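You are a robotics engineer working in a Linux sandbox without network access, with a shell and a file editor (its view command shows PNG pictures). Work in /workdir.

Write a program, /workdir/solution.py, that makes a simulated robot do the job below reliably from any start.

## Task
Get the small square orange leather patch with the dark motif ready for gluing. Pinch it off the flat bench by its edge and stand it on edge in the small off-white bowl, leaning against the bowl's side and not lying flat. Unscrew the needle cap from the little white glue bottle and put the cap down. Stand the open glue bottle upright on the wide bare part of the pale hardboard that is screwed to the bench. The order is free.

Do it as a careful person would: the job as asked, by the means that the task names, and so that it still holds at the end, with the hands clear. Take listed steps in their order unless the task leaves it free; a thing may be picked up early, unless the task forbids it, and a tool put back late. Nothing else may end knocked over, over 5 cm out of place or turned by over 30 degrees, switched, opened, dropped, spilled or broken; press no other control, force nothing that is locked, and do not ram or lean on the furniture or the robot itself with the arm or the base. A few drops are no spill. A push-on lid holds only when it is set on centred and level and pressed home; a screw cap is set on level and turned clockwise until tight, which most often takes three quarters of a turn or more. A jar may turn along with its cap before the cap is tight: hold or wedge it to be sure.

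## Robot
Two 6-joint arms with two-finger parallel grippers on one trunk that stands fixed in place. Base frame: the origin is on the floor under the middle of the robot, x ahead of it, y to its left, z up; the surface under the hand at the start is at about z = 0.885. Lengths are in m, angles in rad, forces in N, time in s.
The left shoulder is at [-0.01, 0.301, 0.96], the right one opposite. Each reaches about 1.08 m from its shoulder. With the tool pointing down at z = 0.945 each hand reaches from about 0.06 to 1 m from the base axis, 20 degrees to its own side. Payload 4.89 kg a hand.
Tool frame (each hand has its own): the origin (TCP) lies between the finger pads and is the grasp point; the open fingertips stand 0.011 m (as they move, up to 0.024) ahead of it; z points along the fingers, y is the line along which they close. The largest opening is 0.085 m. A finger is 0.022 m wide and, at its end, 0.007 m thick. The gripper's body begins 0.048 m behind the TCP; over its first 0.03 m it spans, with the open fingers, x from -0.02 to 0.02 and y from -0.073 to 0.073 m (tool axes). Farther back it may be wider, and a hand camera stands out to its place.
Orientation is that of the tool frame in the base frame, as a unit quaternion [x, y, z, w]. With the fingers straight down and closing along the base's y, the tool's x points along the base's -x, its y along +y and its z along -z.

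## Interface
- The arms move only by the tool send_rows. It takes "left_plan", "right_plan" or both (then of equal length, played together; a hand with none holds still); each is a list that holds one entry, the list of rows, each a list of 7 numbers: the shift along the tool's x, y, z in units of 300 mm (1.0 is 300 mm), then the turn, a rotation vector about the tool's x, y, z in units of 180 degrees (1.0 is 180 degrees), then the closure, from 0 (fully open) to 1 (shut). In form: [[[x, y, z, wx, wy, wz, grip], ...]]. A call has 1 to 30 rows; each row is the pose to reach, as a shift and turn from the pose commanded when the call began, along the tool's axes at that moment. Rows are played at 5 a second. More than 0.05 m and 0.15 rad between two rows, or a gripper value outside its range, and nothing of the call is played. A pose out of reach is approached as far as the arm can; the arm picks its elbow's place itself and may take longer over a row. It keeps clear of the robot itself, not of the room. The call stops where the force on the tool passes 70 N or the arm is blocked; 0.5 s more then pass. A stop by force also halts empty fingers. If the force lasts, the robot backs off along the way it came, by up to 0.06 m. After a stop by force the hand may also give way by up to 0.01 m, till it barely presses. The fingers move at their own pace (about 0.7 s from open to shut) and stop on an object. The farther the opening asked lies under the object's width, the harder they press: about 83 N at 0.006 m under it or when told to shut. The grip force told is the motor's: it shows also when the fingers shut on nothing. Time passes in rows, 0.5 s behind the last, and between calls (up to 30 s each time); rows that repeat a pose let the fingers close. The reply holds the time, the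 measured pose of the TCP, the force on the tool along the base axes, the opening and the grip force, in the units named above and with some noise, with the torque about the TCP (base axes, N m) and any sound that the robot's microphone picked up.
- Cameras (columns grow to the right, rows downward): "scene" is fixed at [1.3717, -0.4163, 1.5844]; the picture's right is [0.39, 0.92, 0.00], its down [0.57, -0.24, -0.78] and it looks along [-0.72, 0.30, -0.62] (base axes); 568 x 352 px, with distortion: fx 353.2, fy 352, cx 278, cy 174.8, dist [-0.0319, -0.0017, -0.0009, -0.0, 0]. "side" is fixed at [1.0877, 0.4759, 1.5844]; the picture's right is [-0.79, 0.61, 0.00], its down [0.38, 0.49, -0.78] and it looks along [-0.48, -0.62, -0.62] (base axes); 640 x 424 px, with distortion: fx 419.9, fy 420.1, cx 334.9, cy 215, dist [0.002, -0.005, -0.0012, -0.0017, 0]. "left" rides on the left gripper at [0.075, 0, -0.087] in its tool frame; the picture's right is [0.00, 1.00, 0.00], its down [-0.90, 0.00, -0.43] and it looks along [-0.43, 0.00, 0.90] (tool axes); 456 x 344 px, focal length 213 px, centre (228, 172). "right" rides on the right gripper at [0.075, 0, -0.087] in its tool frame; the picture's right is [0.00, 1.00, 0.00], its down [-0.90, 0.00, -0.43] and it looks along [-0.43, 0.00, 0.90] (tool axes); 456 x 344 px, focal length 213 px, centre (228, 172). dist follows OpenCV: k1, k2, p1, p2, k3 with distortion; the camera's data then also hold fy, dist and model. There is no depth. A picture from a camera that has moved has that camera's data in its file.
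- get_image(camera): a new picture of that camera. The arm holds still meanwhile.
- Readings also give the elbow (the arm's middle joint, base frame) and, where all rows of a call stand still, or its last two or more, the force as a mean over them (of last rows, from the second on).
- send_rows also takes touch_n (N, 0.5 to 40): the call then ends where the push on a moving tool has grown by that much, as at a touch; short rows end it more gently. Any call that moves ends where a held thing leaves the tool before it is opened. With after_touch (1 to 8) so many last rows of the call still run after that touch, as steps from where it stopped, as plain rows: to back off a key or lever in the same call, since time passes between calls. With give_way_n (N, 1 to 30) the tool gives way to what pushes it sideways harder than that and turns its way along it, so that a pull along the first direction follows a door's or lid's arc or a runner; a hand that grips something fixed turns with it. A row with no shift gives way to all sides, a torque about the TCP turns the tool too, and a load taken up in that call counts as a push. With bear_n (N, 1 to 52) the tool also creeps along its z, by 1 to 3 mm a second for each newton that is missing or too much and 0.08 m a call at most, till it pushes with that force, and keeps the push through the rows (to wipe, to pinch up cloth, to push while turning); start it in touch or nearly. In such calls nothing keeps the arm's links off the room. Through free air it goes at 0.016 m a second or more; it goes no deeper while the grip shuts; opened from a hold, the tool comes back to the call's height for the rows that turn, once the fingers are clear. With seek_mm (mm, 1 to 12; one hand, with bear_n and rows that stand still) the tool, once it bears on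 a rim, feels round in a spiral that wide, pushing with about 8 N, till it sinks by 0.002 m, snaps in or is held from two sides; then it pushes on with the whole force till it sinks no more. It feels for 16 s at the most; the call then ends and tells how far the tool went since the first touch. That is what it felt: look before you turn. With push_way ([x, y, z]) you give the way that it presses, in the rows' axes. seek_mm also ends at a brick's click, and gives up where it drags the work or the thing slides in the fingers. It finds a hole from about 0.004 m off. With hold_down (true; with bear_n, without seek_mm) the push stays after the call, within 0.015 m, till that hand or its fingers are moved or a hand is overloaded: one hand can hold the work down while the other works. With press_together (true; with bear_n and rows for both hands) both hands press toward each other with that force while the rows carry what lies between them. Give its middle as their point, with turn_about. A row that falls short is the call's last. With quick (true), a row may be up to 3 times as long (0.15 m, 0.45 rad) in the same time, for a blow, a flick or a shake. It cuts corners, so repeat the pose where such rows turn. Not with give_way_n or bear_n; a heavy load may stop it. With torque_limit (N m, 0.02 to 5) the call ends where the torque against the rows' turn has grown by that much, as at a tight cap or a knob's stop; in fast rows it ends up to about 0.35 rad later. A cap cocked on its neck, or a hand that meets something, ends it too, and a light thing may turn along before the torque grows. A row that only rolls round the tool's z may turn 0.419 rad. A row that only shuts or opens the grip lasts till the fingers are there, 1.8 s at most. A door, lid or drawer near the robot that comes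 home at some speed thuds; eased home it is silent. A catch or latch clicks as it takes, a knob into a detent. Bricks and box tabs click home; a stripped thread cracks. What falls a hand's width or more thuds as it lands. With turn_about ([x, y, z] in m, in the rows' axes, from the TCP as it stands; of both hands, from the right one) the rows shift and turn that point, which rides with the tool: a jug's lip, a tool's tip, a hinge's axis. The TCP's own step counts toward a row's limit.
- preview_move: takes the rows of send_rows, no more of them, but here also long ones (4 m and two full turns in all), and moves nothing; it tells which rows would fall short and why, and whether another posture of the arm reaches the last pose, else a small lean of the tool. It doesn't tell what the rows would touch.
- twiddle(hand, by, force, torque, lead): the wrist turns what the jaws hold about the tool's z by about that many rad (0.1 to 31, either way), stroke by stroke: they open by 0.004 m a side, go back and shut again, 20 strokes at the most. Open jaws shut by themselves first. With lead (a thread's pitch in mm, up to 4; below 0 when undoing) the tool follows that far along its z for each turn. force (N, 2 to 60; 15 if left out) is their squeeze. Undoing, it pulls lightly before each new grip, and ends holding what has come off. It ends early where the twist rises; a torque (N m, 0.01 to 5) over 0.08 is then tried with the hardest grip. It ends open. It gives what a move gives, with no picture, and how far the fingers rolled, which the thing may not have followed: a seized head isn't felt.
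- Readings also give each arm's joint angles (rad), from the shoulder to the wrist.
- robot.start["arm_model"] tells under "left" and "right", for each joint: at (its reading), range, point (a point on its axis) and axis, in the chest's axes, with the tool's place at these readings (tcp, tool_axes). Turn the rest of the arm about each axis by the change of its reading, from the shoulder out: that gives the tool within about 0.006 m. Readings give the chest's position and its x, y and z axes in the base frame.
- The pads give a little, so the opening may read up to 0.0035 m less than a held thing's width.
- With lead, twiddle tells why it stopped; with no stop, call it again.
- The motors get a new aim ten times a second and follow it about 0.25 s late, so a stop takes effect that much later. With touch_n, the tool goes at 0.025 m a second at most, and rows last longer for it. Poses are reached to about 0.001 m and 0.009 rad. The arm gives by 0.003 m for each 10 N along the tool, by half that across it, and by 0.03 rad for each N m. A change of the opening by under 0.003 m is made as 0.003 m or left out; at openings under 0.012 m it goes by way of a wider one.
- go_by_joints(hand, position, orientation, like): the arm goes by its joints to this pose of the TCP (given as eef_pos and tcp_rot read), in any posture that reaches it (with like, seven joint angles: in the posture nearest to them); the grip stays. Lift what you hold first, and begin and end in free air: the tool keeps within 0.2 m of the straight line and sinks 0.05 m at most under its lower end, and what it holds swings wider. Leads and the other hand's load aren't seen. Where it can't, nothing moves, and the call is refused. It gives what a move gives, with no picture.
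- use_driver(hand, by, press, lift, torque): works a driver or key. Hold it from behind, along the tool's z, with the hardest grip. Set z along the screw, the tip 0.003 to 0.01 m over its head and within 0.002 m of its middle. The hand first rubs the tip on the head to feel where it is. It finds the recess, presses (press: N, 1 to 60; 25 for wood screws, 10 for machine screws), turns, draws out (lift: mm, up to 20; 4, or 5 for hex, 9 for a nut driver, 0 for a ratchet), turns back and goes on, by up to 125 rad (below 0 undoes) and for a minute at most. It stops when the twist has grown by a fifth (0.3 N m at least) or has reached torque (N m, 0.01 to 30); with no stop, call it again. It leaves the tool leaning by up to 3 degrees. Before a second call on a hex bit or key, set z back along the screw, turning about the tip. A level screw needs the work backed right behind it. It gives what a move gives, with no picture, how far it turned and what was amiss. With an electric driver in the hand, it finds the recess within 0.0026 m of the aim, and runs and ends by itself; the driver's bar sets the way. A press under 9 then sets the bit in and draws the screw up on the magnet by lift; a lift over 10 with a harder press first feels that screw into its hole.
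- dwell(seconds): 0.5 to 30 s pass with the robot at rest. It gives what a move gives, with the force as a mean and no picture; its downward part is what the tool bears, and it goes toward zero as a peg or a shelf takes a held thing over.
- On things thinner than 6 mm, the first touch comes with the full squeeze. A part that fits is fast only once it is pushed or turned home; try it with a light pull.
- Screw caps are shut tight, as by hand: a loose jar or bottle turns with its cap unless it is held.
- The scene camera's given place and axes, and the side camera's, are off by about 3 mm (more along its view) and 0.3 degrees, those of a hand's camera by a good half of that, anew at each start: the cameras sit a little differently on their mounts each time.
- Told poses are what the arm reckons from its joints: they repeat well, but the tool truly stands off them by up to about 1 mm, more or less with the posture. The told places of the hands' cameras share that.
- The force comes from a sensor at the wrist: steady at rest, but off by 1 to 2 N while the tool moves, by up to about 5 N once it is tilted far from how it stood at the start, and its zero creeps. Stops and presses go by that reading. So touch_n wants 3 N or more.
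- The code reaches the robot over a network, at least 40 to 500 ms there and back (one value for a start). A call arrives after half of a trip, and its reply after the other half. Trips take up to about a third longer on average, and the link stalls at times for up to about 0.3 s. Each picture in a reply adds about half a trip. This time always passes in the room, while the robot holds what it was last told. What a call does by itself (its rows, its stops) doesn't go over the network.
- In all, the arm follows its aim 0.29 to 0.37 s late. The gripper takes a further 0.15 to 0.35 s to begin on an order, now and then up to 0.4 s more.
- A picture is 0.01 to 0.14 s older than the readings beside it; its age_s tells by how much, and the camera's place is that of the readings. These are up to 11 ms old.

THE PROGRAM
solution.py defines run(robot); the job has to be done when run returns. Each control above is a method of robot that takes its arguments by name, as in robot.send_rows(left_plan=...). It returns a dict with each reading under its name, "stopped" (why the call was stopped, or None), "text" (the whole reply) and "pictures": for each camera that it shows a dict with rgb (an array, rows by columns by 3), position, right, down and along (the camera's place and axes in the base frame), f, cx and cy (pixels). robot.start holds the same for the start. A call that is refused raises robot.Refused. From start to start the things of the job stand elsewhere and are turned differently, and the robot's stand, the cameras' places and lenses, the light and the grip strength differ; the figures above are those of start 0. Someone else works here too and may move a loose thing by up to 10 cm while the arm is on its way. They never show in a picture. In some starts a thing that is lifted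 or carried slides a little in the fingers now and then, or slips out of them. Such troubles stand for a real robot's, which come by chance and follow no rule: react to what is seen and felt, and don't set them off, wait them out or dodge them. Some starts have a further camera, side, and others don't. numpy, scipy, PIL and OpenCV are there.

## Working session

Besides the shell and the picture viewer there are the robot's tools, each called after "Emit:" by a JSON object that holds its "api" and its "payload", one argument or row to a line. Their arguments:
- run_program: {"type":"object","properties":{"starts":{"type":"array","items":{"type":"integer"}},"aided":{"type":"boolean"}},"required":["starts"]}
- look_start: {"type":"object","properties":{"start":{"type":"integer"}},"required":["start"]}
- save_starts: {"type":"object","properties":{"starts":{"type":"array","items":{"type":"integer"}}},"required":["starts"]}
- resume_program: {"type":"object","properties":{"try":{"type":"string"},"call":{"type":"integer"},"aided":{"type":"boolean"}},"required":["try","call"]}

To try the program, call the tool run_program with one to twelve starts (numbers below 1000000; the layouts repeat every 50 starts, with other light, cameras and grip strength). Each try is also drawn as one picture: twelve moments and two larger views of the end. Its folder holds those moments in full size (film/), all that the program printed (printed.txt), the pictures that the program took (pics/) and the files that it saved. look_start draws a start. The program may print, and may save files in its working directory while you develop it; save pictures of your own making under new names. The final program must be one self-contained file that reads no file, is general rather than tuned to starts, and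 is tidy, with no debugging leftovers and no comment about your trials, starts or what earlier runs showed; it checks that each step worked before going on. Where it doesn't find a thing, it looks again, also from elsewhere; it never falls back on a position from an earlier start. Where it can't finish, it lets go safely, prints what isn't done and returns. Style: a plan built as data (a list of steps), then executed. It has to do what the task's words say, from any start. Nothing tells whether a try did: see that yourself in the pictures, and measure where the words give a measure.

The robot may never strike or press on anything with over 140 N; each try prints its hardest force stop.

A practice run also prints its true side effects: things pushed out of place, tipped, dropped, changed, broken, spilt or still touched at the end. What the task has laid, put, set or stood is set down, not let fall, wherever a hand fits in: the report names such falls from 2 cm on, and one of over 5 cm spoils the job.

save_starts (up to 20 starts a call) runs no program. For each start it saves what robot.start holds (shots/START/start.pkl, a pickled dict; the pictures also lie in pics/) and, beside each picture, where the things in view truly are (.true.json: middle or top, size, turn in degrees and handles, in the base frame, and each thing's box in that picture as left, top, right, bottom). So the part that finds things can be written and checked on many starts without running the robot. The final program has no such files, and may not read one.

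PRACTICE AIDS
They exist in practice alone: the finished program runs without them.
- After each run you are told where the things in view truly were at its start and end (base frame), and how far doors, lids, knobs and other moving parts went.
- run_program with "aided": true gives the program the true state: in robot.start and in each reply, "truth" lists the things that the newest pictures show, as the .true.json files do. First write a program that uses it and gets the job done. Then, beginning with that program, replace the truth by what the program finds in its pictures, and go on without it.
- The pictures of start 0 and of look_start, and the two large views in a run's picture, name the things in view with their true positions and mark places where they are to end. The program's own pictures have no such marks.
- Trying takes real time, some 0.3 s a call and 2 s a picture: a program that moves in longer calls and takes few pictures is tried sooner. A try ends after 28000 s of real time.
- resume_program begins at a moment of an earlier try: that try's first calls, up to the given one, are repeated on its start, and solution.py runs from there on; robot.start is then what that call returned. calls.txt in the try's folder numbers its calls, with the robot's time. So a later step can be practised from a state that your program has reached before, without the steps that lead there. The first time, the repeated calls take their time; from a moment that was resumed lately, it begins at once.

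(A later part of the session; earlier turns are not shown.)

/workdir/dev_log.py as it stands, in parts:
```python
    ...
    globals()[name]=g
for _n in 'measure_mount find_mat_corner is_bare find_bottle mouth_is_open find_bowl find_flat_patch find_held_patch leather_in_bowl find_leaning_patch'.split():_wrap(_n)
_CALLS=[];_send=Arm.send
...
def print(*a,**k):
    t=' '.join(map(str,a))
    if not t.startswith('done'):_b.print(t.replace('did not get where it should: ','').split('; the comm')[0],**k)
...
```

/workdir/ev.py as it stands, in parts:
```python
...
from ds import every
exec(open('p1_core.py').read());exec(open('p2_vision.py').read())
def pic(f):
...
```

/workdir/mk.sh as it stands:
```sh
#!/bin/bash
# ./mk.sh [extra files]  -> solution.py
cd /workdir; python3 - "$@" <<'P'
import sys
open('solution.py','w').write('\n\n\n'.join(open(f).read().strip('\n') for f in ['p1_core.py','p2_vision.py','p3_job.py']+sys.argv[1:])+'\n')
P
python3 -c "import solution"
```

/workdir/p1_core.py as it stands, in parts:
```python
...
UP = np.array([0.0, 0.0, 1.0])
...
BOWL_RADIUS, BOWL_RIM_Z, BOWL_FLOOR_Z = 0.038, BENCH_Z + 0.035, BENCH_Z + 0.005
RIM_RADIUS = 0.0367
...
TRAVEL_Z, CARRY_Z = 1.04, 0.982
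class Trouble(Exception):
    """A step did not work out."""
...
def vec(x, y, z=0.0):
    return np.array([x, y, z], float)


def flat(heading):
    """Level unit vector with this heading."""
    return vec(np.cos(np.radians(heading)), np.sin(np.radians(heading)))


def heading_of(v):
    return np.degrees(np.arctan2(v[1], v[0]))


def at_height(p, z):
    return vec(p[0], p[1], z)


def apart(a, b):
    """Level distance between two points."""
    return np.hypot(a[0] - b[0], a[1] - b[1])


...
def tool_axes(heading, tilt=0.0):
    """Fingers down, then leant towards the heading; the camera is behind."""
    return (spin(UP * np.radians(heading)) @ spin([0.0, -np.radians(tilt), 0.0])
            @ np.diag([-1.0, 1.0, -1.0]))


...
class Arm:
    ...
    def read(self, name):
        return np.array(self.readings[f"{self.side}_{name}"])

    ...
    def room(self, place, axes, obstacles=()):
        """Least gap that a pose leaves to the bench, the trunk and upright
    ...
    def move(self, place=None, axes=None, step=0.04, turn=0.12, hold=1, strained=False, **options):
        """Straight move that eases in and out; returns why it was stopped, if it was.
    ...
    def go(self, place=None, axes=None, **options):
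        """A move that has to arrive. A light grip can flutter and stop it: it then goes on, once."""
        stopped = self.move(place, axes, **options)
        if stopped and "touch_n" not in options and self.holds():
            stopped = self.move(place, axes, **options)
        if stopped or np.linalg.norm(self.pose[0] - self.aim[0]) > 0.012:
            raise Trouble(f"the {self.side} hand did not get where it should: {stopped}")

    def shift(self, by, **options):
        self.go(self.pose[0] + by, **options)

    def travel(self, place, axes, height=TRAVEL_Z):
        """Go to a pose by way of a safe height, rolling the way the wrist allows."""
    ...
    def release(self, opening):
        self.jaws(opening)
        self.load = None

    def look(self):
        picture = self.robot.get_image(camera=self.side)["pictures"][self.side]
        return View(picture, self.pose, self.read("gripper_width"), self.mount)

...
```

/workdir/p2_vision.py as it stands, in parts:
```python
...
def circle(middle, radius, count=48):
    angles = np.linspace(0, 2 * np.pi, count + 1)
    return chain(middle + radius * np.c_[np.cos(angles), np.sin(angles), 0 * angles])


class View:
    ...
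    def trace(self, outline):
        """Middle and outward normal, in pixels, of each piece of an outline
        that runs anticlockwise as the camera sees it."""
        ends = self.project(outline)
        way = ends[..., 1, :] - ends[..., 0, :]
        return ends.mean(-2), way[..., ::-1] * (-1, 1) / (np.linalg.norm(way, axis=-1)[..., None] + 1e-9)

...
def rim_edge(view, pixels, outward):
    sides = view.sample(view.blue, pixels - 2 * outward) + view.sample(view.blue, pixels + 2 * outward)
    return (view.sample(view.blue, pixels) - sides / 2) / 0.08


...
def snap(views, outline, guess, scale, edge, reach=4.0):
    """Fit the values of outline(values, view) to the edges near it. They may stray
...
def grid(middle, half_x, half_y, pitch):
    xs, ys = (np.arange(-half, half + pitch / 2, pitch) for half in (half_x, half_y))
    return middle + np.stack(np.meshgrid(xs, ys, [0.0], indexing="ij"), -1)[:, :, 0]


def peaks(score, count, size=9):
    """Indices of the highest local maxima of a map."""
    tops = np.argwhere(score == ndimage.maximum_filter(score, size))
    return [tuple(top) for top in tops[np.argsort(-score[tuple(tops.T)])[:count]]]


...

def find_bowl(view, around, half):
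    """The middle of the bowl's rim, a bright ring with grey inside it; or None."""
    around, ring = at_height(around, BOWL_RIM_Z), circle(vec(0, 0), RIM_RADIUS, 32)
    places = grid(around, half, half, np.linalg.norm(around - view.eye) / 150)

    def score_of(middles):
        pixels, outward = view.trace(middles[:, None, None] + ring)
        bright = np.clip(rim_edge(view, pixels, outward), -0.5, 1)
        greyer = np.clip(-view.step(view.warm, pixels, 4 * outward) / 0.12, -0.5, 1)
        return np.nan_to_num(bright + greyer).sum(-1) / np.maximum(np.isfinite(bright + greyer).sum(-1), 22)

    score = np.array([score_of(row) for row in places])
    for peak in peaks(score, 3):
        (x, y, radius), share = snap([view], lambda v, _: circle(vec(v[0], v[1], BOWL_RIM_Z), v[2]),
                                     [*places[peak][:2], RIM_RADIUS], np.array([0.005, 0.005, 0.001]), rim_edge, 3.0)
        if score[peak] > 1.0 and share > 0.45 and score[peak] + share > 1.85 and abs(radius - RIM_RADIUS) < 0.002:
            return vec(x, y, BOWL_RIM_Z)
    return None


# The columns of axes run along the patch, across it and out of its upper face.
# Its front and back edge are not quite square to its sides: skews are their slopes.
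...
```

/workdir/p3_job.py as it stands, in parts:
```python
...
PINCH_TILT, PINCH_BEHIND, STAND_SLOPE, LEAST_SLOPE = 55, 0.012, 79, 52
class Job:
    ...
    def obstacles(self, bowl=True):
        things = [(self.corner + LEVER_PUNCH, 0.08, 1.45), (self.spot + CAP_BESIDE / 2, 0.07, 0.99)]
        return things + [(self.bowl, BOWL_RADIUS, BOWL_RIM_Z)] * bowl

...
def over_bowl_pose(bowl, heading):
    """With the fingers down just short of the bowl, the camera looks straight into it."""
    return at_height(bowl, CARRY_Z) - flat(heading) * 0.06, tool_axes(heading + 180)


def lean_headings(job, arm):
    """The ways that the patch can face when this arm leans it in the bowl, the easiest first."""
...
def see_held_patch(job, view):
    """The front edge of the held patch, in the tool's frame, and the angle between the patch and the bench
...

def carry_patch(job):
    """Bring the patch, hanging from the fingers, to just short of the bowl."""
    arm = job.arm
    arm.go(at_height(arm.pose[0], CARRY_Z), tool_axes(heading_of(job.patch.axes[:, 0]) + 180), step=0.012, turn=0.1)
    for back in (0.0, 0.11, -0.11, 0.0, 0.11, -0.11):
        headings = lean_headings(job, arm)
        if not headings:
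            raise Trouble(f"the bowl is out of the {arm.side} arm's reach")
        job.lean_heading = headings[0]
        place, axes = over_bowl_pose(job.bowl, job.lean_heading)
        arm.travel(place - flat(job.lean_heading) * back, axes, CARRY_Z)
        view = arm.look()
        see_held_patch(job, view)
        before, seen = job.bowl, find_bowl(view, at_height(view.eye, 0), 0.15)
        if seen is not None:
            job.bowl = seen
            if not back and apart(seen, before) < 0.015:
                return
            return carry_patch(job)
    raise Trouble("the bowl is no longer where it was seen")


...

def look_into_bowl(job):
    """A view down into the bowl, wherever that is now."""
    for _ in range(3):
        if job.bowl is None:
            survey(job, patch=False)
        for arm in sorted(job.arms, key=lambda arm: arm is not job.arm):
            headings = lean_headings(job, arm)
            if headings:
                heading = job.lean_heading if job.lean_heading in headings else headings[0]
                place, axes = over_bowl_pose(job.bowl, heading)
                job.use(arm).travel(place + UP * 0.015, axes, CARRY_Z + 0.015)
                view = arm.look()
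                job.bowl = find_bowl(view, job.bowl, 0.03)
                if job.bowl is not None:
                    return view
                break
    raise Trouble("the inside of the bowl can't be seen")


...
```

```bash
cd /workdir && python3 - <<'E'
s=open('p2_vision.py').read()
old=s[s.index('def find_bowl('):s.index('# The columns of axes run')]
new='''def rims(view, around, half):
    """The likeliest places of the bowl's rim, a bright ring with grey inside it:
    each with how well it fits and the share of the ring that is seen."""
    around, ring = at_height(around, BOWL_RIM_Z), circle(vec(0, 0), RIM_RADIUS, 32)
    places = grid(around, half, half, np.linalg.norm(around - view.eye) / 150)

    def score_of(middles):
        pixels, outward = view.trace(middles[:, None, None] + ring)
        bright = np.clip(rim_edge(view, pixels, outward), -0.5, 1)
        greyer = np.clip(-view.step(view.warm, pixels, 4 * outward) / 0.12, -0.5, 1)
        return np.nan_to_num(bright + greyer).sum(-1) / np.maximum(np.isfinite(bright + greyer).sum(-1), 22)

    score = np.array([score_of(row) for row in places])
    for peak in peaks(score, 3):
        (x, y, radius), share = snap([view], lambda v, _: circle(vec(v[0], v[1], BOWL_RIM_Z), v[2]),
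                                     [*places[peak][:2], RIM_RADIUS], np.array([0.005, 0.005, 0.001]), rim_edge, 3.0)
        if abs(radius - RIM_RADIUS) < 0.002:
            yield vec(x, y, BOWL_RIM_Z), score[peak], share


def find_bowl(view, around, half):
    """The middle of the bowl's rim within a square around a place, or None."""
    return next((middle for middle, fit, share in rims(view, around, half)
                 if fit > 1.0 and share > 0.45 and fit + share > 1.85), None)


def bowl_is_at(view, bowl):
    """Whether the bowl, which may be half hidden, is still in its place."""
    return any(fit + share > 1.25 and apart(middle, bowl) < 0.005 for middle, fit, share in rims(view, bowl, 0.008))


'''
s=s.replace(old,new);open('p2_vision.py','w').write(s)

s=open('p3_job.py').read()
old=s[s.index('def carry_patch('):s.index('def look_into_bowl(')]
new='''def hover_by_bowl(job):
    """Bring the patch, hanging from the fingers, to just short of the bowl, wherever that is now."""
    arm, misses = job.arm, 0
    for _ in range(8):
        headings = lean_headings(job, arm)
        if not headings:
            raise Trouble(f"the bowl is out of the {arm.side} arm's reach")
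        job.lean_heading = headings[0]
        place, axes = over_bowl_pose(job.bowl, job.lean_heading)
        place = place + flat(job.lean_heading) * (0.0, 0.11, -0.11)[misses % 3]
        seen = None
        if arm.room(place, axes, job.obstacles(bowl=False)) > 0:
            arm.travel(place, axes, CARRY_Z)
            view = arm.look()
            see_held_patch(job, view)
            seen = find_bowl(view, view.eye, 0.15)
        if seen is None:
            misses += 1
            continue
        arrived = misses % 3 == 0 and apart(seen, job.bowl) < 0.015
        job.bowl, misses = seen, 0
        if arrived:
            return
    raise Trouble("the bowl is no longer where it was seen")


def lower_into_bowl(job):
    """Lower the patch, almost upright, to just over the bowl's floor; False if the bowl has gone."""
    arm, way = job.arm, flat(job.lean_heading)
    foot, slope = see_held_patch(job, arm.look())
    axes = tool_axes(job.lean_heading + 180, STAND_SLOPE - slope)
    for back, z, step in ((0.010, BOWL_RIM_Z + 0.01, 0.015), (0.013, BOWL_FLOOR_Z + 0.003, 0.008)):
        arm.go(at_height(job.bowl, z) - way * back - axes @ foot, axes, step=step, turn=0.1)
        view = arm.look()
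        if np.linalg.norm(see_held_patch(job, view)[0] - foot) > 0.003 or not bowl_is_at(view, job.bowl):
            return False
    return True


def carry_patch(job):
    arm = job.arm
    for _ in range(3):
        place, axes = arm.pose
        arm.go(at_height(place, CARRY_Z), step=0.012)
        arm.go(axes=tool_axes(heading_of(np.cross(axes[:, 1], UP))), turn=0.1)
        hover_by_bowl(job)
        if lower_into_bowl(job):
            return
    raise Trouble("the patch does not get into the bowl")


def lean_patch(job):
    """Bring the patch up against the bowl's side, stand it on the floor and let go."""
    arm, way = job.arm, flat(job.lean_heading)
    place, axes = arm.aim
    arm.go(place - way * 0.009, step=0.002)
    arm.go(place - way * 0.008, step=0.002)
    arm.move(place - way * 0.008 - UP * 0.008, step=0.0006, hold=0, touch_n=2.5)
    arm.release(0.047)
    arm.shift(-axes[:, 2] * 0.045, step=0.006)


'''
s=s.replace(old,new);open('p3_job.py','w').write(s)
s=open('dev_log.py').read()
s=s.replace("find_bowl find_flat","find_bowl bowl_is_at find_flat");open('dev_log.py','w').write(s)
E
python3 - <<'E'
exec(open('/workdir/p1_core.py').read())
for h,t in ((30,0),(100,-55),(-70,24)):
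    a=tool_axes(h,t);print(h,heading_of(np.cross(a[:,1],UP)))
E
```

```text
30 29.999999999999996
100 100.0
-70 -70.0
```

```bash
cd /workdir && ./mk.sh dev_log.py
```

```text
(no output)
```

Emit:
{"api": "run_program", "payload": {
  "starts": [13,0,5,7,8,9,10,11,14,15,16,17],
  "aided": true
}}

```text
start 13: the program ran to its end; ended at 455 s after 209 calls; force stops 0; side effects: glue bottle tipped; wallet was pushed out of place; pocket tan was pushed out of place; picture: runs/030_start13/film.png
truly, at the start (base frame, m): square leather patch middle [0.421, -0.09, 0.886], turned -161.0 degrees; dye dish middle [0.34, -0.198, 0.903], turned 140.0 degrees; glue bottle middle [0.938, 0.091, 0.923], turned -90.0 degrees; bare hardboard top [0.71, -0.425, 0.888], turned -90.0 degrees; rounded leather panel middle [0.68, 0.213, 0.891], turned -89.0 degrees; rounded leather panel middle [0.686, 0.206, 0.893], turned -86.0 degrees; rounded leather panel middle [0.695, 0.192, 0.896], turned -85.0 degrees; rounded leather panel middle [0.697, 0.197, 0.894], turned -83.0 degrees; lever punch ram middle [0.71, -0.675, 1.066], slid to -0.0 (shut 0.0, open 0.036); rotary tool switch middle [0.641, 0.351, 0.918], slid to 0.0 (shut 0.0, open 0.007); rosette tooling stamp middle [0.675, -0.556, 0.893], turned -90.0 degrees; rotary tool middle [0.676, 0.347, 0.9], turned -6.0 degrees; leather pocket strip middle [0.703, 0.034, 0.89], turned -86.0 degrees; leather pocket strip middle [0.706, 0.025, 0.892], turned -90.0 degrees; leather pocket strip middle [0.715, 0.013, 0.894], turned -98.0 degrees; leather pocket strip middle [0.717, 0.013, 0.895], turned -98.0 degrees
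truly, at the end (base frame, m): square leather patch middle [0.363, -0.207, 0.913], turned 90.0 degrees; dye dish middle [0.341, -0.198, 0.903], turned 139.0 degrees; glue bottle middle [0.643, -0.407, 0.909], turned -164.0 degrees; bare hardboard top [0.71, -0.425, 0.888], turned -90.0 degrees; needle cap middle [0.657, -0.45, 0.91], turned -164.0 degrees; leather pocket strip middle [0.644, -0.432, 0.89], turned -49.0 degrees; leather pocket strip middle [0.644, -0.436, 0.889], turned -45.0 degrees; leather pocket strip middle [0.651, -0.428, 0.892], turned -53.0 degrees; lever punch ram middle [0.71, -0.675, 1.066], slid to -0.0 (shut 0.0, open 0.036); leather pocket strip middle [0.656, -0.43, 0.893], turned -54.0 degrees; rosette tooling stamp middle [0.675, -0.556, 0.893], turned -90.0 degrees; rotary tool middle [0.676, 0.347, 0.9], turned -6.0 degrees; lever punch lever middle [0.738, -0.729, 1.221], turned to -0.0 degrees (shut 0.0, open 90.0)
truly, parts that move: lever punch ram slides from 0 (shut) to 36 (open) mm: -0 at the start, -0 to -0 on the way, -0 at the end; rotary tool switch slides from 0 (shut) to 7 (open) mm: 0 at the start, 0 to 0 on the way, 0 at the end; lever punch lever turns from 0 (shut) to 90 (open) degrees: -0 at the start, -0 to -0 on the way, -0 at the end; sanding drum turns from 0 (shut) to 360 (open) degrees: 0 at the start, 0 to 0 on the way, 0 at the end
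hold_bottle: the bottle is no longer where it was seen
hold_bottle: the bottle is no longer where it was seen
hold_bottle: the bottle is no longer where it was seen
lean 73 75 hold_bottle: the bottle is no longer where it was seen
hold_bottle: the bottle is no longer where it was seen
hold_bottle: the bottle is no longer where it was seen
lean 73 75 NOT DONE: unscrew the cap and put it down

start 0: the program ran to its end; ended at 308 s after 157 calls; force stops 0; side effects: none; picture: runs/030_start0/film.png
truly, at the start (base frame, m): square leather patch middle [0.518, -0.206, 0.886], turned -45.0 degrees; dye dish middle [0.361, -0.402, 0.903], turned 79.0 degrees; glue bottle middle [0.988, 0.091, 0.923], turned -90.0 degrees; bare hardboard top [0.76, -0.425, 0.888], turned -90.0 degrees; lever punch ram middle [0.76, -0.675, 1.066], slid to -0.0 (shut 0.0, open 0.036); lever punch lever middle [0.788, -0.729, 1.221], turned to -0.0 degrees (shut 0.0, open 90.0); rosette tooling stamp middle [0.725, -0.556, 0.893], turned -90.0 degrees; luggage tag blank middle [0.705, -0.815, 0.887], turned -80.0 degrees; sandpaper piece middle [0.905, -0.512, 0.888], its own corners [[0.877, -0.504, 0.888], [0.899, -0.543, 0.888], [0.933, -0.518, 0.888], [0.911, -0.482, 0.888]], 100% lying open
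truly, at the end (base frame, m): square leather patch middle [0.357, -0.427, 0.913], turned -175.0 degrees; dye dish middle [0.36, -0.403, 0.903], turned 80.0 degrees; glue bottle middle [0.687, -0.391, 0.921], turned -128.0 degrees; bare hardboard top [0.76, -0.425, 0.888], turned -90.0 degrees; rotary tool switch middle [0.691, 0.351, 0.918], slid to 0.0 (shut 0.0, open 0.007); lever punch ram middle [0.76, -0.675, 1.066], slid to -0.0 (shut 0.0, open 0.036)
truly, parts that move: lever punch ram slides from 0 (shut) to 36 (open) mm: -0 at the start, -0 to -0 on the way, -0 at the end; lever punch lever turns from 0 (shut) to 90 (open) degrees: -0 at the start, -0 to -0 on the way, -0 at the end; rotary tool switch slides from 0 (shut) to 7 (open) mm: 0 at the start, 0 to 0 on the way, 0 at the end; sanding drum turns from 0 (shut) to 360 (open) degrees: 0 at the start, 0 to 0 on the way, 0 at the end
lean 75 78 lean 76 78

start 5: the program ran to its end; ended at 314 s after 153 calls; force stops 0; side effects: none; picture: runs/030_start5/film.png
truly, at the start (base frame, m): square leather patch middle [0.345, -0.091, 0.886], turned 29.0 degrees; dye dish middle [0.456, -0.138, 0.903], turned -60.0 degrees; glue bottle middle [0.938, 0.141, 0.923], turned -90.0 degrees; bare hardboard top [0.71, -0.375, 0.888], turned -90.0 degrees; rounded leather panel middle [0.696, 0.242, 0.896], turned -85.0 degrees; rounded leather panel middle [0.686, 0.256, 0.893], turned -86.0 degrees; rounded leather panel middle [0.68, 0.263, 0.891], turned -89.0 degrees; rounded leather panel middle [0.697, 0.247, 0.894], turned -83.0 degrees; leather pocket strip middle [0.703, 0.084, 0.89], turned -86.0 degrees; leather pocket strip middle [0.706, 0.075, 0.892], turned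 -90.0 degrees; leather pocket strip middle [0.715, 0.063, 0.894], turned -98.0 degrees; leather pocket strip middle [0.717, 0.062, 0.895], turned -98.0 degrees; rotary tool switch middle [0.641, 0.401, 0.918], slid to 0.0 (shut 0.0, open 0.007); rotary tool middle [0.676, 0.397, 0.9], turned -6.0 degrees; camouflage wallet blank middle [0.728, -0.104, 0.892], turned -104.0 degrees; grid mat middle [0.779, 0.05, 0.889], turned -90.0 degrees
truly, at the end (base frame, m): square leather patch middle [0.479, -0.129, 0.913], turned -58.0 degrees; dye dish middle [0.457, -0.138, 0.903], turned -60.0 degrees; glue bottle middle [0.635, -0.345, 0.921], turned -130.0 degrees; bare hardboard top [0.71, -0.375, 0.888], turned -90.0 degrees; lever punch ram middle [0.71, -0.625, 1.066], slid to -0.0 (shut 0.0, open 0.036); rotary tool switch middle [0.641, 0.401, 0.918], slid to 0.0 (shut 0.0, open 0.007); lever punch lever middle [0.738, -0.679, 1.221], turned to -0.0 degrees (shut 0.0, open 90.0); rosette tooling stamp middle [0.675, -0.506, 0.893], turned -90.0 degrees; rotary tool middle [0.676, 0.397, 0.9], turned -6.0 degrees
truly, parts that move: rotary tool switch slides from 0 (shut) to 7 (open) mm: 0 at the start, 0 to 0 on the way, 0 at the end; lever punch ram slides from 0 (shut) to 36 (open) mm: -0 at the start, -0 to -0 on the way, -0 at the end; lever punch lever turns from 0 (shut) to 90 (open) degrees: -0 at the start, -0 to -0 on the way, -0 at the end; sanding drum turns from 0 (shut) to 360 (open) degrees: 0 at the start, 0 to 0 on the way, 0 at the end
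lean 76 79 lean 77 79

start 7: the program ran to its end; ended at 826 s after 381 calls; force stops 0; side effects: patch square is still touched; pressed on workbench with the arm or base; picture: runs/030_start7/film.png
truly, at the start (base frame, m): square leather patch middle [0.352, 0.118, 0.886], turned 2.0 degrees; dye dish middle [0.381, -0.46, 0.903], turned -108.0 degrees; glue bottle middle [0.888, 0.141, 0.923], turned -90.0 degrees; bare hardboard top [0.66, -0.375, 0.888], turned -90.0 degrees; rounded leather panel middle [0.646, 0.242, 0.896], turned -85.0 degrees; leather pocket strip middle [0.653, 0.084, 0.89], turned -86.0 degrees; leather pocket strip middle [0.656, 0.075, 0.892], turned -90.0 degrees; rounded leather panel middle [0.636, 0.256, 0.893], turned -86.0 degrees; rounded leather panel middle [0.63, 0.263, 0.891], turned -89.0 degrees; rounded leather panel middle [0.647, 0.247, 0.894], turned -83.0 degrees; leather pocket strip middle [0.665, 0.063, 0.894], turned -98.0 degrees; leather pocket strip middle [0.667, 0.062, 0.895], turned -98.0 degrees; camouflage wallet blank middle [0.678, -0.104, 0.892], turned -104.0 degrees; lever punch ram middle [0.66, -0.625, 1.066], slid to -0.0 (shut 0.0, open 0.036); rosette tooling stamp middle [0.625, -0.506, 0.893], turned -90.0 degrees; grid mat middle [0.729, 0.05, 0.889], turned -90.0 degrees
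truly, at the end (base frame, m): square leather patch middle [0.404, -0.459, 1.167], turned -58.0 degrees; dye dish middle [0.317, -0.501, 0.903], turned -108.0 degrees; glue bottle middle [0.591, -0.342, 0.921], turned -94.0 degrees; bare hardboard top [0.66, -0.375, 0.888], turned -90.0 degrees; lever punch ram middle [0.66, -0.625, 1.066], slid to -0.0 (shut 0.0, open 0.036); lever punch lever middle [0.688, -0.679, 1.221], turned to -0.0 degrees (shut 0.0, open 90.0); rosette tooling stamp middle [0.625, -0.506, 0.893], turned -90.0 degrees; rotary tool middle [0.626, 0.397, 0.9], turned -6.0 degrees; needle cap middle [0.667, -0.339, 0.908], turned -68.0 degrees; rounded leather panel middle [0.63, 0.263, 0.891], turned -89.0 degrees; rounded leather panel middle [0.636, 0.256, 0.893], turned -86.0 degrees; rounded leather panel middle [0.647, 0.247, 0.894], turned -83.0 degrees; rounded leather panel middle [0.646, 0.242, 0.896], turned -85.0 degrees; sanding drum middle [0.726, 0.385, 0.9], turned to 0.0 degrees (shut 0.0, open 360.0)
truly, parts that move: lever punch ram slides from 0 (shut) to 36 (open) mm: -0 at the start, -0 to -0 on the way, -0 at the end; sanding drum turns from 0 (shut) to 360 (open) degrees: 0 at the start, 0 to 0 on the way, 0 at the end; lever punch lever turns from 0 (shut) to 90 (open) degrees: -0 at the start, -0 to -0 on the way, -0 at the end; gauge lift key slides from 0 (shut) to 16 (open) mm: -0 at the start, -0 to -0 on the way, -0 at the end
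ight hand): the arm was blocked (upper arm on something outside)
survey: the right hand stopped in row 2 (right hand): the arm was blocked (upper arm on something outside)
letting go: the right hand stopped in row 2 (right hand): the arm was blocked (upper arm on something outside)
patch_leans: the right hand stopped in row 3 (right hand): the arm was blocked (upper arm on something outside)
letting go: the right hand stopped in row 2 (right hand): the arm was blocked (upper arm on something outside)
survey: the right hand stopped in row 2 (right hand): the arm was blocked (upper arm on something outside)
letting go: the right hand stopped in row 2 (right hand): the arm was blocked (upper arm on something outside)
patch_leans: the right hand stopped in row 3 (right hand): the arm was blocked (upper arm on something outside)
letting go: the right hand stopped in row 2 (right hand): the arm was blocked (upper arm on something outside)
survey: the right hand stopped in row 2 (right hand): the arm was blocked (upper arm on something outside)
letting go: the right hand stopped in row 2 (right hand): the arm was blocked (upper arm on something outside)
survey: the right hand stopped in row 2 (right hand): the arm was blocked (hand on something outside)
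letting go: the right hand stopped in row 2 (right hand): the arm was blocked (upper arm on something outside)
survey: the right hand stopped in row 2 (right hand): the arm was blocked (upper arm on something outside)
letting go: the right hand stopped in row 2 (right hand): the arm was blocked (upper arm on something outside)
survey: the right hand stopped in row 2 (right hand): the arm was blocked (upper arm on something outside)
letting go: the right hand stopped in row 2 (right hand): the arm was blocked (upper arm on something outside)
survey: the right hand stopped in row 2 (right hand): the arm was blocked (hand on something outside)
letting go: the right hand stopped in row 2 (right hand): the arm was blocked (upper arm on something outside)
survey: the right hand stopped in row 2 (right hand): the arm was blocked (upper arm on something outside)
letting go: the right hand stopped in row 2 (right hand): the arm was blocked (upper arm on something outside)
survey: the right hand stopped in row 2 (right hand): the arm was blocked (upper arm on something outside)
letting go: the right hand stopped in row 2 (right hand): the arm was blocked (upper arm on something outside)
NOT DONE: lean the patch in the bowl

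start 8: the program ran to its end; ended at 325 s after 159 calls; force stops 0; side effects: none; picture: runs/030_start8/film.png
truly, at the start (base frame, m): square leather patch middle [0.345, -0.076, 0.886], turned -154.0 degrees; dye dish middle [0.383, -0.358, 0.903], turned -18.0 degrees; glue bottle middle [0.938, 0.091, 0.923], turned -90.0 degrees; bare hardboard top [0.71, -0.425, 0.888], turned -90.0 degrees; leather pocket strip middle [0.703, 0.034, 0.89], turned -86.0 degrees; leather pocket strip middle [0.706, 0.025, 0.892], turned -90.0 degrees; leather pocket strip middle [0.715, 0.013, 0.894], turned -98.0 degrees; leather pocket strip middle [0.717, 0.012, 0.895], turned -98.0 degrees; rounded leather panel middle [0.695, 0.192, 0.896], turned -85.0 degrees; rounded leather panel middle [0.686, 0.206, 0.893], turned -86.0 degrees; rounded leather panel middle [0.68, 0.213, 0.891], turned -89.0 degrees; rounded leather panel middle [0.697, 0.197, 0.894], turned -83.0 degrees; camouflage wallet blank middle [0.728, -0.154, 0.892], turned -104.0 degrees; grid mat middle [0.779, 0.0, 0.889], turned -90.0 degrees; rosette tooling stamp middle [0.675, -0.556, 0.893], turned -90.0 degrees; rotary tool middle [0.676, 0.347, 0.9], turned -6.0 degrees
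truly, at the end (base frame, m): square leather patch middle [0.451, -0.402, 0.912], turned 57.0 degrees; dye dish middle [0.438, -0.382, 0.903], turned -16.0 degrees; glue bottle middle [0.637, -0.391, 0.921], turned -129.0 degrees; bare hardboard top [0.71, -0.425, 0.888], turned -90.0 degrees; lever punch ram middle [0.71, -0.675, 1.066], slid to -0.0 (shut 0.0, open 0.036); rosette tooling stamp middle [0.675, -0.556, 0.893], turned -90.0 degrees; rotary tool middle [0.676, 0.347, 0.9], turned -6.0 degrees; lever punch lever middle [0.738, -0.729, 1.221], turned to -0.0 degrees (shut 0.0, open 90.0); needle cap middle [0.718, -0.389, 0.908], turned -125.0 degrees
truly, parts that move: lever punch ram slides from 0 (shut) to 36 (open) mm: -0 at the start, -0 to -0 on the way, -0 at the end; lever punch lever turns from 0 (shut) to 90 (open) degrees: -0 at the start, -0 to -0 on the way, -0 at the end; sanding drum turns from 0 (shut) to 360 (open) degrees: 0 at the start, 0 to 0 on the way, 0 at the end
lean 71 72 lean 71 72

start 9: the program ran to its end; ended at 361 s after 162 calls; force stops 0; side effects: none; picture: runs/030_start9/film.png
truly, at the start (base frame, m): square leather patch middle [0.326, 0.018, 0.886], turned -162.0 degrees; dye dish middle [0.492, -0.055, 0.903], turned 171.0 degrees; glue bottle middle [0.938, 0.191, 0.923], turned -90.0 degrees; bare hardboard top [0.71, -0.325, 0.888], turned -90.0 degrees; lever punch ram middle [0.71, -0.575, 1.066], slid to -0.0 (shut 0.0, open 0.036); rosette tooling stamp middle [0.675, -0.456, 0.893], turned -90.0 degrees; lever punch lever middle [0.738, -0.629, 1.221], turned to -0.0 degrees (shut 0.0, open 90.0); camouflage wallet blank middle [0.728, -0.054, 0.892], turned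 -104.0 degrees; sandpaper piece middle [0.855, -0.412, 0.888], its own corners [[0.827, -0.404, 0.888], [0.849, -0.443, 0.888], [0.883, -0.418, 0.888], [0.861, -0.382, 0.888]], 100% lying open; rounded leather panel middle [0.696, 0.292, 0.896], turned -85.0 degrees; rounded leather panel middle [0.68, 0.313, 0.891], turned -89.0 degrees; rounded leather panel middle [0.686, 0.306, 0.893], turned -86.0 degrees; sandpaper strip middle [0.925, -0.296, 0.894], its own corners [[0.883, -0.289, 0.888], [0.862, -0.307, 0.888], [0.982, -0.329, 0.888], [0.958, -0.282, 0.888]], 77% lying open; rounded leather panel middle [0.697, 0.297, 0.894], turned -83.0 degrees; leather pocket strip middle [0.703, 0.134, 0.89], turned -86.0 degrees; leather pocket strip middle [0.706, 0.125, 0.892], turned -90.0 degrees
truly, at the end (base frame, m): square leather patch middle [0.511, -0.039, 0.912], turned 153.0 degrees; dye dish middle [0.493, -0.054, 0.903], turned 170.0 degrees; glue bottle middle [0.636, -0.285, 0.921], turned -114.0 degrees; bare hardboard top [0.71, -0.325, 0.888], turned -90.0 degrees; lever punch ram middle [0.71, -0.575, 1.066], slid to -0.0 (shut 0.0, open 0.036); lever punch lever middle [0.738, -0.629, 1.221], turned to -0.0 degrees (shut 0.0, open 90.0); rotary tool middle [0.676, 0.447, 0.9], turned -6.0 degrees; rosette tooling stamp middle [0.675, -0.456, 0.893], turned -90.0 degrees; rounded leather panel middle [0.68, 0.313, 0.891], turned -89.0 degrees; rounded leather panel middle [0.686, 0.306, 0.893], turned -86.0 degrees
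truly, parts that move: lever punch ram slides from 0 (shut) to 36 (open) mm: -0 at the start, -0 to -0 on the way, -0 at the end; lever punch lever turns from 0 (shut) to 90 (open) degrees: -0 at the start, -0 to -0 on the way, -0 at the end; sanding drum turns from 0 (shut) to 360 (open) degrees: 0 at the start, 0 to 0 on the way, 0 at the end
lean 73 74 lean 73 74

start 10: the program ran to its end; ended at 320 s after 158 calls; force stops 0; side effects: none; picture: runs/030_start10/film.png
truly, at the start (base frame, m): square leather patch middle [0.443, -0.194, 0.886], turned 176.0 degrees; dye dish middle [0.457, -0.451, 0.903], turned -62.0 degrees; glue bottle middle [0.988, 0.141, 0.923], turned -90.0 degrees; bare hardboard top [0.76, -0.375, 0.888], turned -90.0 degrees; lever punch ram middle [0.76, -0.625, 1.066], slid to -0.0 (shut 0.0, open 0.036); rosette tooling stamp middle [0.725, -0.506, 0.893], turned -90.0 degrees; camouflage wallet blank middle [0.778, -0.104, 0.892], turned -104.0 degrees; lever punch lever middle [0.788, -0.679, 1.221], turned to -0.0 degrees (shut 0.0, open 90.0); leather pocket strip middle [0.753, 0.084, 0.89], turned -86.0 degrees; leather pocket strip middle [0.756, 0.075, 0.892], turned -90.0 degrees; leather pocket strip middle [0.765, 0.063, 0.894], turned -98.0 degrees; rounded leather panel middle [0.746, 0.242, 0.896], turned -85.0 degrees; leather pocket strip middle [0.767, 0.062, 0.895], turned -98.0 degrees
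truly, at the end (base frame, m): square leather patch middle [0.48, -0.458, 0.913], turned 88.0 degrees; dye dish middle [0.457, -0.451, 0.903], turned -62.0 degrees; glue bottle middle [0.69, -0.34, 0.921], turned -129.0 degrees; bare hardboard top [0.76, -0.375, 0.888], turned -90.0 degrees; lever punch ram middle [0.76, -0.625, 1.066], slid to -0.0 (shut 0.0, open 0.036); lever punch lever middle [0.788, -0.679, 1.221], turned to -0.0 degrees (shut 0.0, open 90.0)
truly, parts that move: lever punch ram slides from 0 (shut) to 36 (open) mm: -0 at the start, -0 to -0 on the way, -0 at the end; lever punch lever turns from 0 (shut) to 90 (open) degrees: -0 at the start, -0 to -0 on the way, -0 at the end; sanding drum turns from 0 (shut) to 360 (open) degrees: 0 at the start, 0 to 0 on the way, 0 at the end; gauge foot slides from 0 (shut) to 16 (open) mm: -0 at the start, -0 to -0 on the way, -0 at the end; gauge lift key slides from 0 (shut) to 16 (open) mm: -0 at the start, -0 to -0 on the way, -0 at the end
lean 76 78 lean 76 78

start 11: the program ran to its end; ended at 1179 s after 485 calls; force stops 0; side effects: none; picture: runs/030_start11/film.png
truly, at the start (base frame, m): square leather patch middle [0.449, -0.084, 0.886], turned 9.0 degrees; dye dish middle [0.488, -0.234, 0.903], turned -168.0 degrees; glue bottle middle [0.938, 0.141, 0.923], turned -90.0 degrees; bare hardboard top [0.71, -0.375, 0.888], turned -90.0 degrees; leather pocket strip middle [0.703, 0.084, 0.89], turned -86.0 degrees; leather pocket strip middle [0.706, 0.075, 0.892], turned -90.0 degrees; leather pocket strip middle [0.715, 0.063, 0.894], turned -98.0 degrees; leather pocket strip middle [0.717, 0.063, 0.895], turned -98.0 degrees; rosette tooling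 stamp middle [0.675, -0.506, 0.893], turned -90.0 degrees; rounded leather panel middle [0.695, 0.242, 0.896], turned -85.0 degrees; rounded leather panel middle [0.686, 0.256, 0.893], turned -86.0 degrees; rounded leather panel middle [0.68, 0.263, 0.891], turned -89.0 degrees; rounded leather panel middle [0.697, 0.247, 0.894], turned -83.0 degrees; lever punch ram middle [0.71, -0.625, 1.066], slid to -0.0 (shut 0.0, open 0.036); camouflage wallet blank middle [0.728, -0.104, 0.892], turned -104.0 degrees; grid mat middle [0.779, 0.05, 0.889], turned -90.0 degrees
truly, at the end (base frame, m): square leather patch middle [0.429, -0.136, 0.886], turned -17.0 degrees; dye dish middle [0.48, -0.222, 0.903], turned -165.0 degrees; glue bottle middle [0.636, -0.34, 0.921], turned -56.0 degrees; bare hardboard top [0.71, -0.375, 0.888], turned -90.0 degrees; lever punch ram middle [0.71, -0.625, 1.066], slid to -0.0 (shut 0.0, open 0.036); lever punch lever middle [0.738, -0.679, 1.221], turned to -0.0 degrees (shut 0.0, open 90.0); rosette tooling stamp middle [0.675, -0.506, 0.893], turned -90.0 degrees; rotary tool middle [0.676, 0.397, 0.9], turned -6.0 degrees
truly, parts that move: lever punch ram slides from 0 (shut) to 36 (open) mm: -0 at the start, -0 to -0 on the way, -0 at the end; lever punch lever turns from 0 (shut) to 90 (open) degrees: -0 at the start, -0 to -0 on the way, -0 at the end; sanding drum turns from 0 (shut) to 360 (open) degrees: 0 at the start, 0 to 0 on the way, 0 at the end
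pinch_patch: the fingers did not catch the patch's edges
lean None 20 pinch_patch: the patch lies in the bowl
lean None 17 pinch_patch: the fingers did not meet the bench
pinch_patch: the fingers did not meet the bench
pinch_patch: the fingers did not meet the bench
pinch_patch: the fingers did not meet the bench
pinch_patch: the fingers did not meet the bench
pinch_patch: the fingers did not meet the bench
pinch_patch: the fingers did not meet the bench
pinch_patch: the fingers did not meet the bench
pinch_patch: the fingers did not meet the bench
pinch_patch: the fingers did not meet the bench
pinch_patch: the fingers did not meet the bench
pinch_patch: the fingers did not meet the bench
pinch_patch: the fingers did not meet the bench
NOT DONE: lean the patch in the bowl

start 14: the program ran to its end; ended at 316 s after 157 calls; force stops 0; side effects: none; picture: runs/030_start14/film.png
truly, at the start (base frame, m): square leather patch middle [0.284, 0.02, 0.886], turned -178.0 degrees; dye dish middle [0.277, -0.161, 0.903], turned 32.0 degrees; glue bottle middle [0.888, 0.141, 0.923], turned -90.0 degrees; bare hardboard top [0.66, -0.375, 0.888], turned -90.0 degrees; rounded leather panel middle [0.646, 0.242, 0.896], turned -85.0 degrees; rounded leather panel middle [0.636, 0.256, 0.893], turned -86.0 degrees; rounded leather panel middle [0.63, 0.263, 0.891], turned -89.0 degrees; rounded leather panel middle [0.647, 0.247, 0.894], turned -83.0 degrees; rotary tool switch middle [0.591, 0.401, 0.918], slid to 0.0 (shut 0.0, open 0.007); rotary tool middle [0.626, 0.397, 0.9], turned -6.0 degrees; leather pocket strip middle [0.653, 0.084, 0.89], turned -86.0 degrees; leather pocket strip middle [0.656, 0.075, 0.892], turned -90.0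 degrees; leather pocket strip middle [0.667, 0.062, 0.895], turned -98.0 degrees; leather pocket strip middle [0.665, 0.063, 0.894], turned -98.0 degrees; camouflage wallet blank middle [0.678, -0.104, 0.892], turned -104.0 degrees; sanding drum middle [0.726, 0.385, 0.9], turned to 0.0 degrees (shut 0.0, open 360.0)
truly, at the end (base frame, m): square leather patch middle [0.3, -0.169, 0.913], turned 91.0 degrees; dye dish middle [0.277, -0.161, 0.903], turned 32.0 degrees; glue bottle middle [0.588, -0.341, 0.921], turned -94.0 degrees; bare hardboard top [0.66, -0.375, 0.888], turned -90.0 degrees; lever punch ram middle [0.66, -0.625, 1.066], slid to -0.0 (shut 0.0, open 0.036); rotary tool switch middle [0.591, 0.401, 0.918], slid to 0.0 (shut 0.0, open 0.007); lever punch lever middle [0.688, -0.679, 1.221], turned to -0.0 degrees (shut 0.0, open 90.0); rosette tooling stamp middle [0.625, -0.506, 0.893], turned -90.0 degrees; rotary tool middle [0.626, 0.397, 0.9], turned -6.0 degrees; needle cap middle [0.667, -0.341, 0.908], turned -130.0 degrees; rounded leather panel middle [0.63, 0.263, 0.891], turned -89.0 degrees; rounded leather panel middle [0.636, 0.256, 0.893], turned -86.0 degrees; rounded leather panel middle [0.647, 0.247, 0.894], turned -83.0 degrees; rounded leather panel middle [0.646, 0.242, 0.896], turned -85.0 degrees; sanding drum middle [0.726, 0.385, 0.9], turned to 0.0 degrees (shut 0.0, open 360.0)
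truly, parts that move: rotary tool switch slides from 0 (shut) to 7 (open) mm: 0 at the start, 0 to 0 on the way, 0 at the end; sanding drum turns from 0 (shut) to 360 (open) degrees: 0 at the start, 0 to 0 on the way, 0 at the end; lever punch ram slides from 0 (shut) to 36 (open) mm: -0 at the start, -0 to -0 on the way, -0 at the end; lever punch lever turns from 0 (shut) to 90 (open) degrees: -0 at the start, -0 to -0 on the way, -0 at the end
lean 73 75 lean 73 75

start 15: the program ran to its end; ended at 331 s after 160 calls; force stops 0; side effects: none; picture: runs/030_start15/film.png
truly, at the start (base frame, m): square leather patch middle [0.409, -0.071, 0.886], turned -113.0 degrees; dye dish middle [0.325, -0.372, 0.903], turned 138.0 degrees; glue bottle middle [0.938, 0.191, 0.923], turned -90.0 degrees; bare hardboard top [0.71, -0.325, 0.888], turned -90.0 degrees; leather pocket strip middle [0.703, 0.134, 0.89], turned -86.0 degrees; leather pocket strip middle [0.706, 0.125, 0.892], turned -90.0 degrees; leather pocket strip middle [0.715, 0.113, 0.894], turned -98.0 degrees; leather pocket strip middle [0.717, 0.112, 0.895], turned -98.0 degrees; rounded leather panel middle [0.696, 0.292, 0.896], turned -85.0 degrees; rounded leather panel middle [0.697, 0.297, 0.894], turned -83.0 degrees; rounded leather panel middle [0.686, 0.306, 0.893], turned -86.0 degrees; rounded leather panel middle [0.68, 0.313, 0.891], turned -89.0 degrees; grid mat middle [0.779, 0.1, 0.889], turned -90.0 degrees; lever punch ram middle [0.71, -0.575, 1.066], slid to -0.0 (shut 0.0, open 0.036); rosette tooling stamp middle [0.675, -0.456, 0.893], turned -90.0 degrees; rotary tool switch middle [0.641, 0.451, 0.918], slid to 0.0 (shut 0.0, open 0.007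)
truly, at the end (base frame, m): square leather patch middle [0.336, -0.351, 0.913], turned 169.0 degrees; dye dish middle [0.325, -0.372, 0.903], turned 138.0 degrees; glue bottle middle [0.637, -0.291, 0.921], turned -129.0 degrees; bare hardboard top [0.71, -0.325, 0.888], turned -90.0 degrees; lever punch ram middle [0.71, -0.575, 1.066], slid to -0.0 (shut 0.0, open 0.036); rotary tool switch middle [0.641, 0.451, 0.918], slid to 0.0 (shut 0.0, open 0.007); lever punch lever middle [0.738, -0.629, 1.221], turned to -0.0 degrees (shut 0.0, open 90.0); rosette tooling stamp middle [0.675, -0.456, 0.893], turned -90.0 degrees; rotary tool middle [0.676, 0.447, 0.9], turned -6.0 degrees; rounded leather panel middle [0.68, 0.313, 0.891], turned -89.0 degrees; rounded leather panel middle [0.686, 0.306, 0.893], turned -86.0 degrees
truly, parts that move: lever punch ram slides from 0 (shut) to 36 (open) mm: -0 at the start, -0 to -0 on the way, -0 at the end; rotary tool switch slides from 0 (shut) to 7 (open) mm: 0 at the start, 0 to 0 on the way, 0 at the end; lever punch lever turns from 0 (shut) to 90 (open) degrees: -0 at the start, -0 to -0 on the way, -0 at the end; sanding drum turns from 0 (shut) to 360 (open) degrees: 0 at the start, 0 to 0 on the way, 0 at the end
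lean 74 76 lean 74 76

start 16: the program ran to its end; ended at 503 s after 266 calls; force stops 0; side effects: none; picture: runs/030_start16/film.png
truly, at the start (base frame, m): square leather patch middle [0.273, -0.131, 0.886], turned 4.0 degrees; dye dish middle [0.359, -0.275, 0.903], turned -149.0 degrees; glue bottle middle [0.938, 0.141, 0.923], turned -90.0 degrees; bare hardboard top [0.71, -0.375, 0.888], turned -90.0 degrees; leather pocket strip middle [0.703, 0.084, 0.89], turned -86.0 degrees; leather pocket strip middle [0.706, 0.075, 0.892], turned -90.0 degrees; leather pocket strip middle [0.715, 0.063, 0.894], turned -98.0 degrees; leather pocket strip middle [0.717, 0.062, 0.895], turned -98.0 degrees; rounded leather panel middle [0.696, 0.242, 0.896], turned -85.0 degrees; rounded leather panel middle [0.697, 0.247, 0.894], turned -83.0 degrees; rounded leather panel middle [0.686, 0.256, 0.893], turned -86.0 degrees; rounded leather panel middle [0.68, 0.263, 0.891], turned -89.0 degrees; grid mat middle [0.779, 0.05, 0.889], turned -90.0 degrees; camouflage wallet blank middle [0.728, -0.104, 0.892], turned -104.0 degrees; rosette tooling stamp middle [0.675, -0.506, 0.893], turned -90.0 degrees; rotary tool switch middle [0.641, 0.401, 0.918], slid to 0.0 (shut 0.0, open 0.007)
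truly, at the end (base frame, m): square leather patch middle [0.3, -0.307, 0.913], turned -154.0 degrees; dye dish middle [0.295, -0.283, 0.903], turned -150.0 degrees; glue bottle middle [0.639, -0.344, 0.921], turned -127.0 degrees; bare hardboard top [0.71, -0.375, 0.888], turned -90.0 degrees; lever punch ram middle [0.71, -0.625, 1.066], slid to -0.0 (shut 0.0, open 0.036); lever punch lever middle [0.738, -0.679, 1.221], turned to -0.0 degrees (shut 0.0, open 90.0); rosette tooling stamp middle [0.675, -0.506, 0.893], turned -90.0 degrees; rotary tool middle [0.676, 0.397, 0.9], turned -6.0 degrees
truly, parts that move: rotary tool switch slides from 0 (shut) to 7 (open) mm: 0 at the start, 0 to 0 on the way, 0 at the end; lever punch ram slides from 0 (shut) to 36 (open) mm: -0 at the start, -0 to -0 on the way, -0 at the end; lever punch lever turns from 0 (shut) to 90 (open) degrees: -0 at the start, -0 to -0 on the way, -0 at the end; sanding drum turns from 0 (shut) to 360 (open) degrees: 0 at the start, 0 to 0 on the way, 0 at the end; top drawer slides from 0 (shut) to 475 (open) mm: 0 at the start, 0 to 0 on the way, 0 at the end
lean None 21 lean None 14 lean 75 77 lean 74 77

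start 17: the program ran to its end; ended at 325 s after 155 calls; force stops 0; side effects: none; picture: runs/030_start17/film.png
truly, at the start (base frame, m): square leather patch middle [0.474, -0.147, 0.886], turned 148.0 degrees; dye dish middle [0.461, -0.396, 0.903], turned 43.0 degrees; glue bottle middle [0.938, 0.141, 0.923], turned -90.0 degrees; bare hardboard top [0.71, -0.375, 0.888], turned -90.0 degrees; rosette tooling stamp middle [0.675, -0.506, 0.893], turned -90.0 degrees; lever punch ram middle [0.71, -0.625, 1.066], slid to -0.0 (shut 0.0, open 0.036); camouflage wallet blank middle [0.728, -0.104, 0.892], turned -104.0 degrees; lever punch lever middle [0.738, -0.679, 1.221], turned to -0.0 degrees (shut 0.0, open 90.0); leather pocket strip middle [0.703, 0.084, 0.89], turned -86.0 degrees; leather pocket strip middle [0.706, 0.075, 0.892], turned -90.0 degrees; leather pocket strip middle [0.715, 0.063, 0.894], turned -98.0 degrees; leather pocket strip middle [0.717, 0.062, 0.895], turned -98.0 degrees; rounded leather panel middle [0.696, 0.242, 0.896], turned -85.0 degrees; sandpaper piece middle [0.855, -0.462, 0.888], its own corners [[0.827, -0.454, 0.888], [0.849, -0.493, 0.888], [0.883, -0.468, 0.888], [0.861, -0.432, 0.888]], 100% lying open; rounded leather panel middle [0.686, 0.256, 0.893], turned -86.0 degrees; rounded leather panel middle [0.68, 0.263, 0.891], turned -89.0 degrees
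truly, at the end (base frame, m): square leather patch middle [0.484, -0.404, 0.913], turned 89.0 degrees; dye dish middle [0.461, -0.397, 0.903], turned 43.0 degrees; glue bottle middle [0.639, -0.341, 0.921], turned -128.0 degrees; bare hardboard top [0.71, -0.375, 0.888], turned -90.0 degrees; lever punch ram middle [0.71, -0.625, 1.066], slid to -0.0 (shut 0.0, open 0.036); lever punch lever middle [0.738, -0.679, 1.221], turned to -0.0 degrees (shut 0.0, open 90.0); rosette tooling stamp middle [0.675, -0.506, 0.893], turned -90.0 degrees; rotary tool middle [0.676, 0.397, 0.9], turned -6.0 degrees
truly, parts that move: lever punch ram slides from 0 (shut) to 36 (open) mm: -0 at the start, -0 to -0 on the way, -0 at the end; lever punch lever turns from 0 (shut) to 90 (open) degrees: -0 at the start, -0 to -0 on the way, -0 at the end; sanding drum turns from 0 (shut) to 360 (open) degrees: 0 at the start, 0 to 0 on the way, 0 at the end; second drawer slides from 0 (shut) to 475 (open) mm: 0 at the start, 0 to 0 on the way, 0 at the end
lean 74 76 lean 74 76
```

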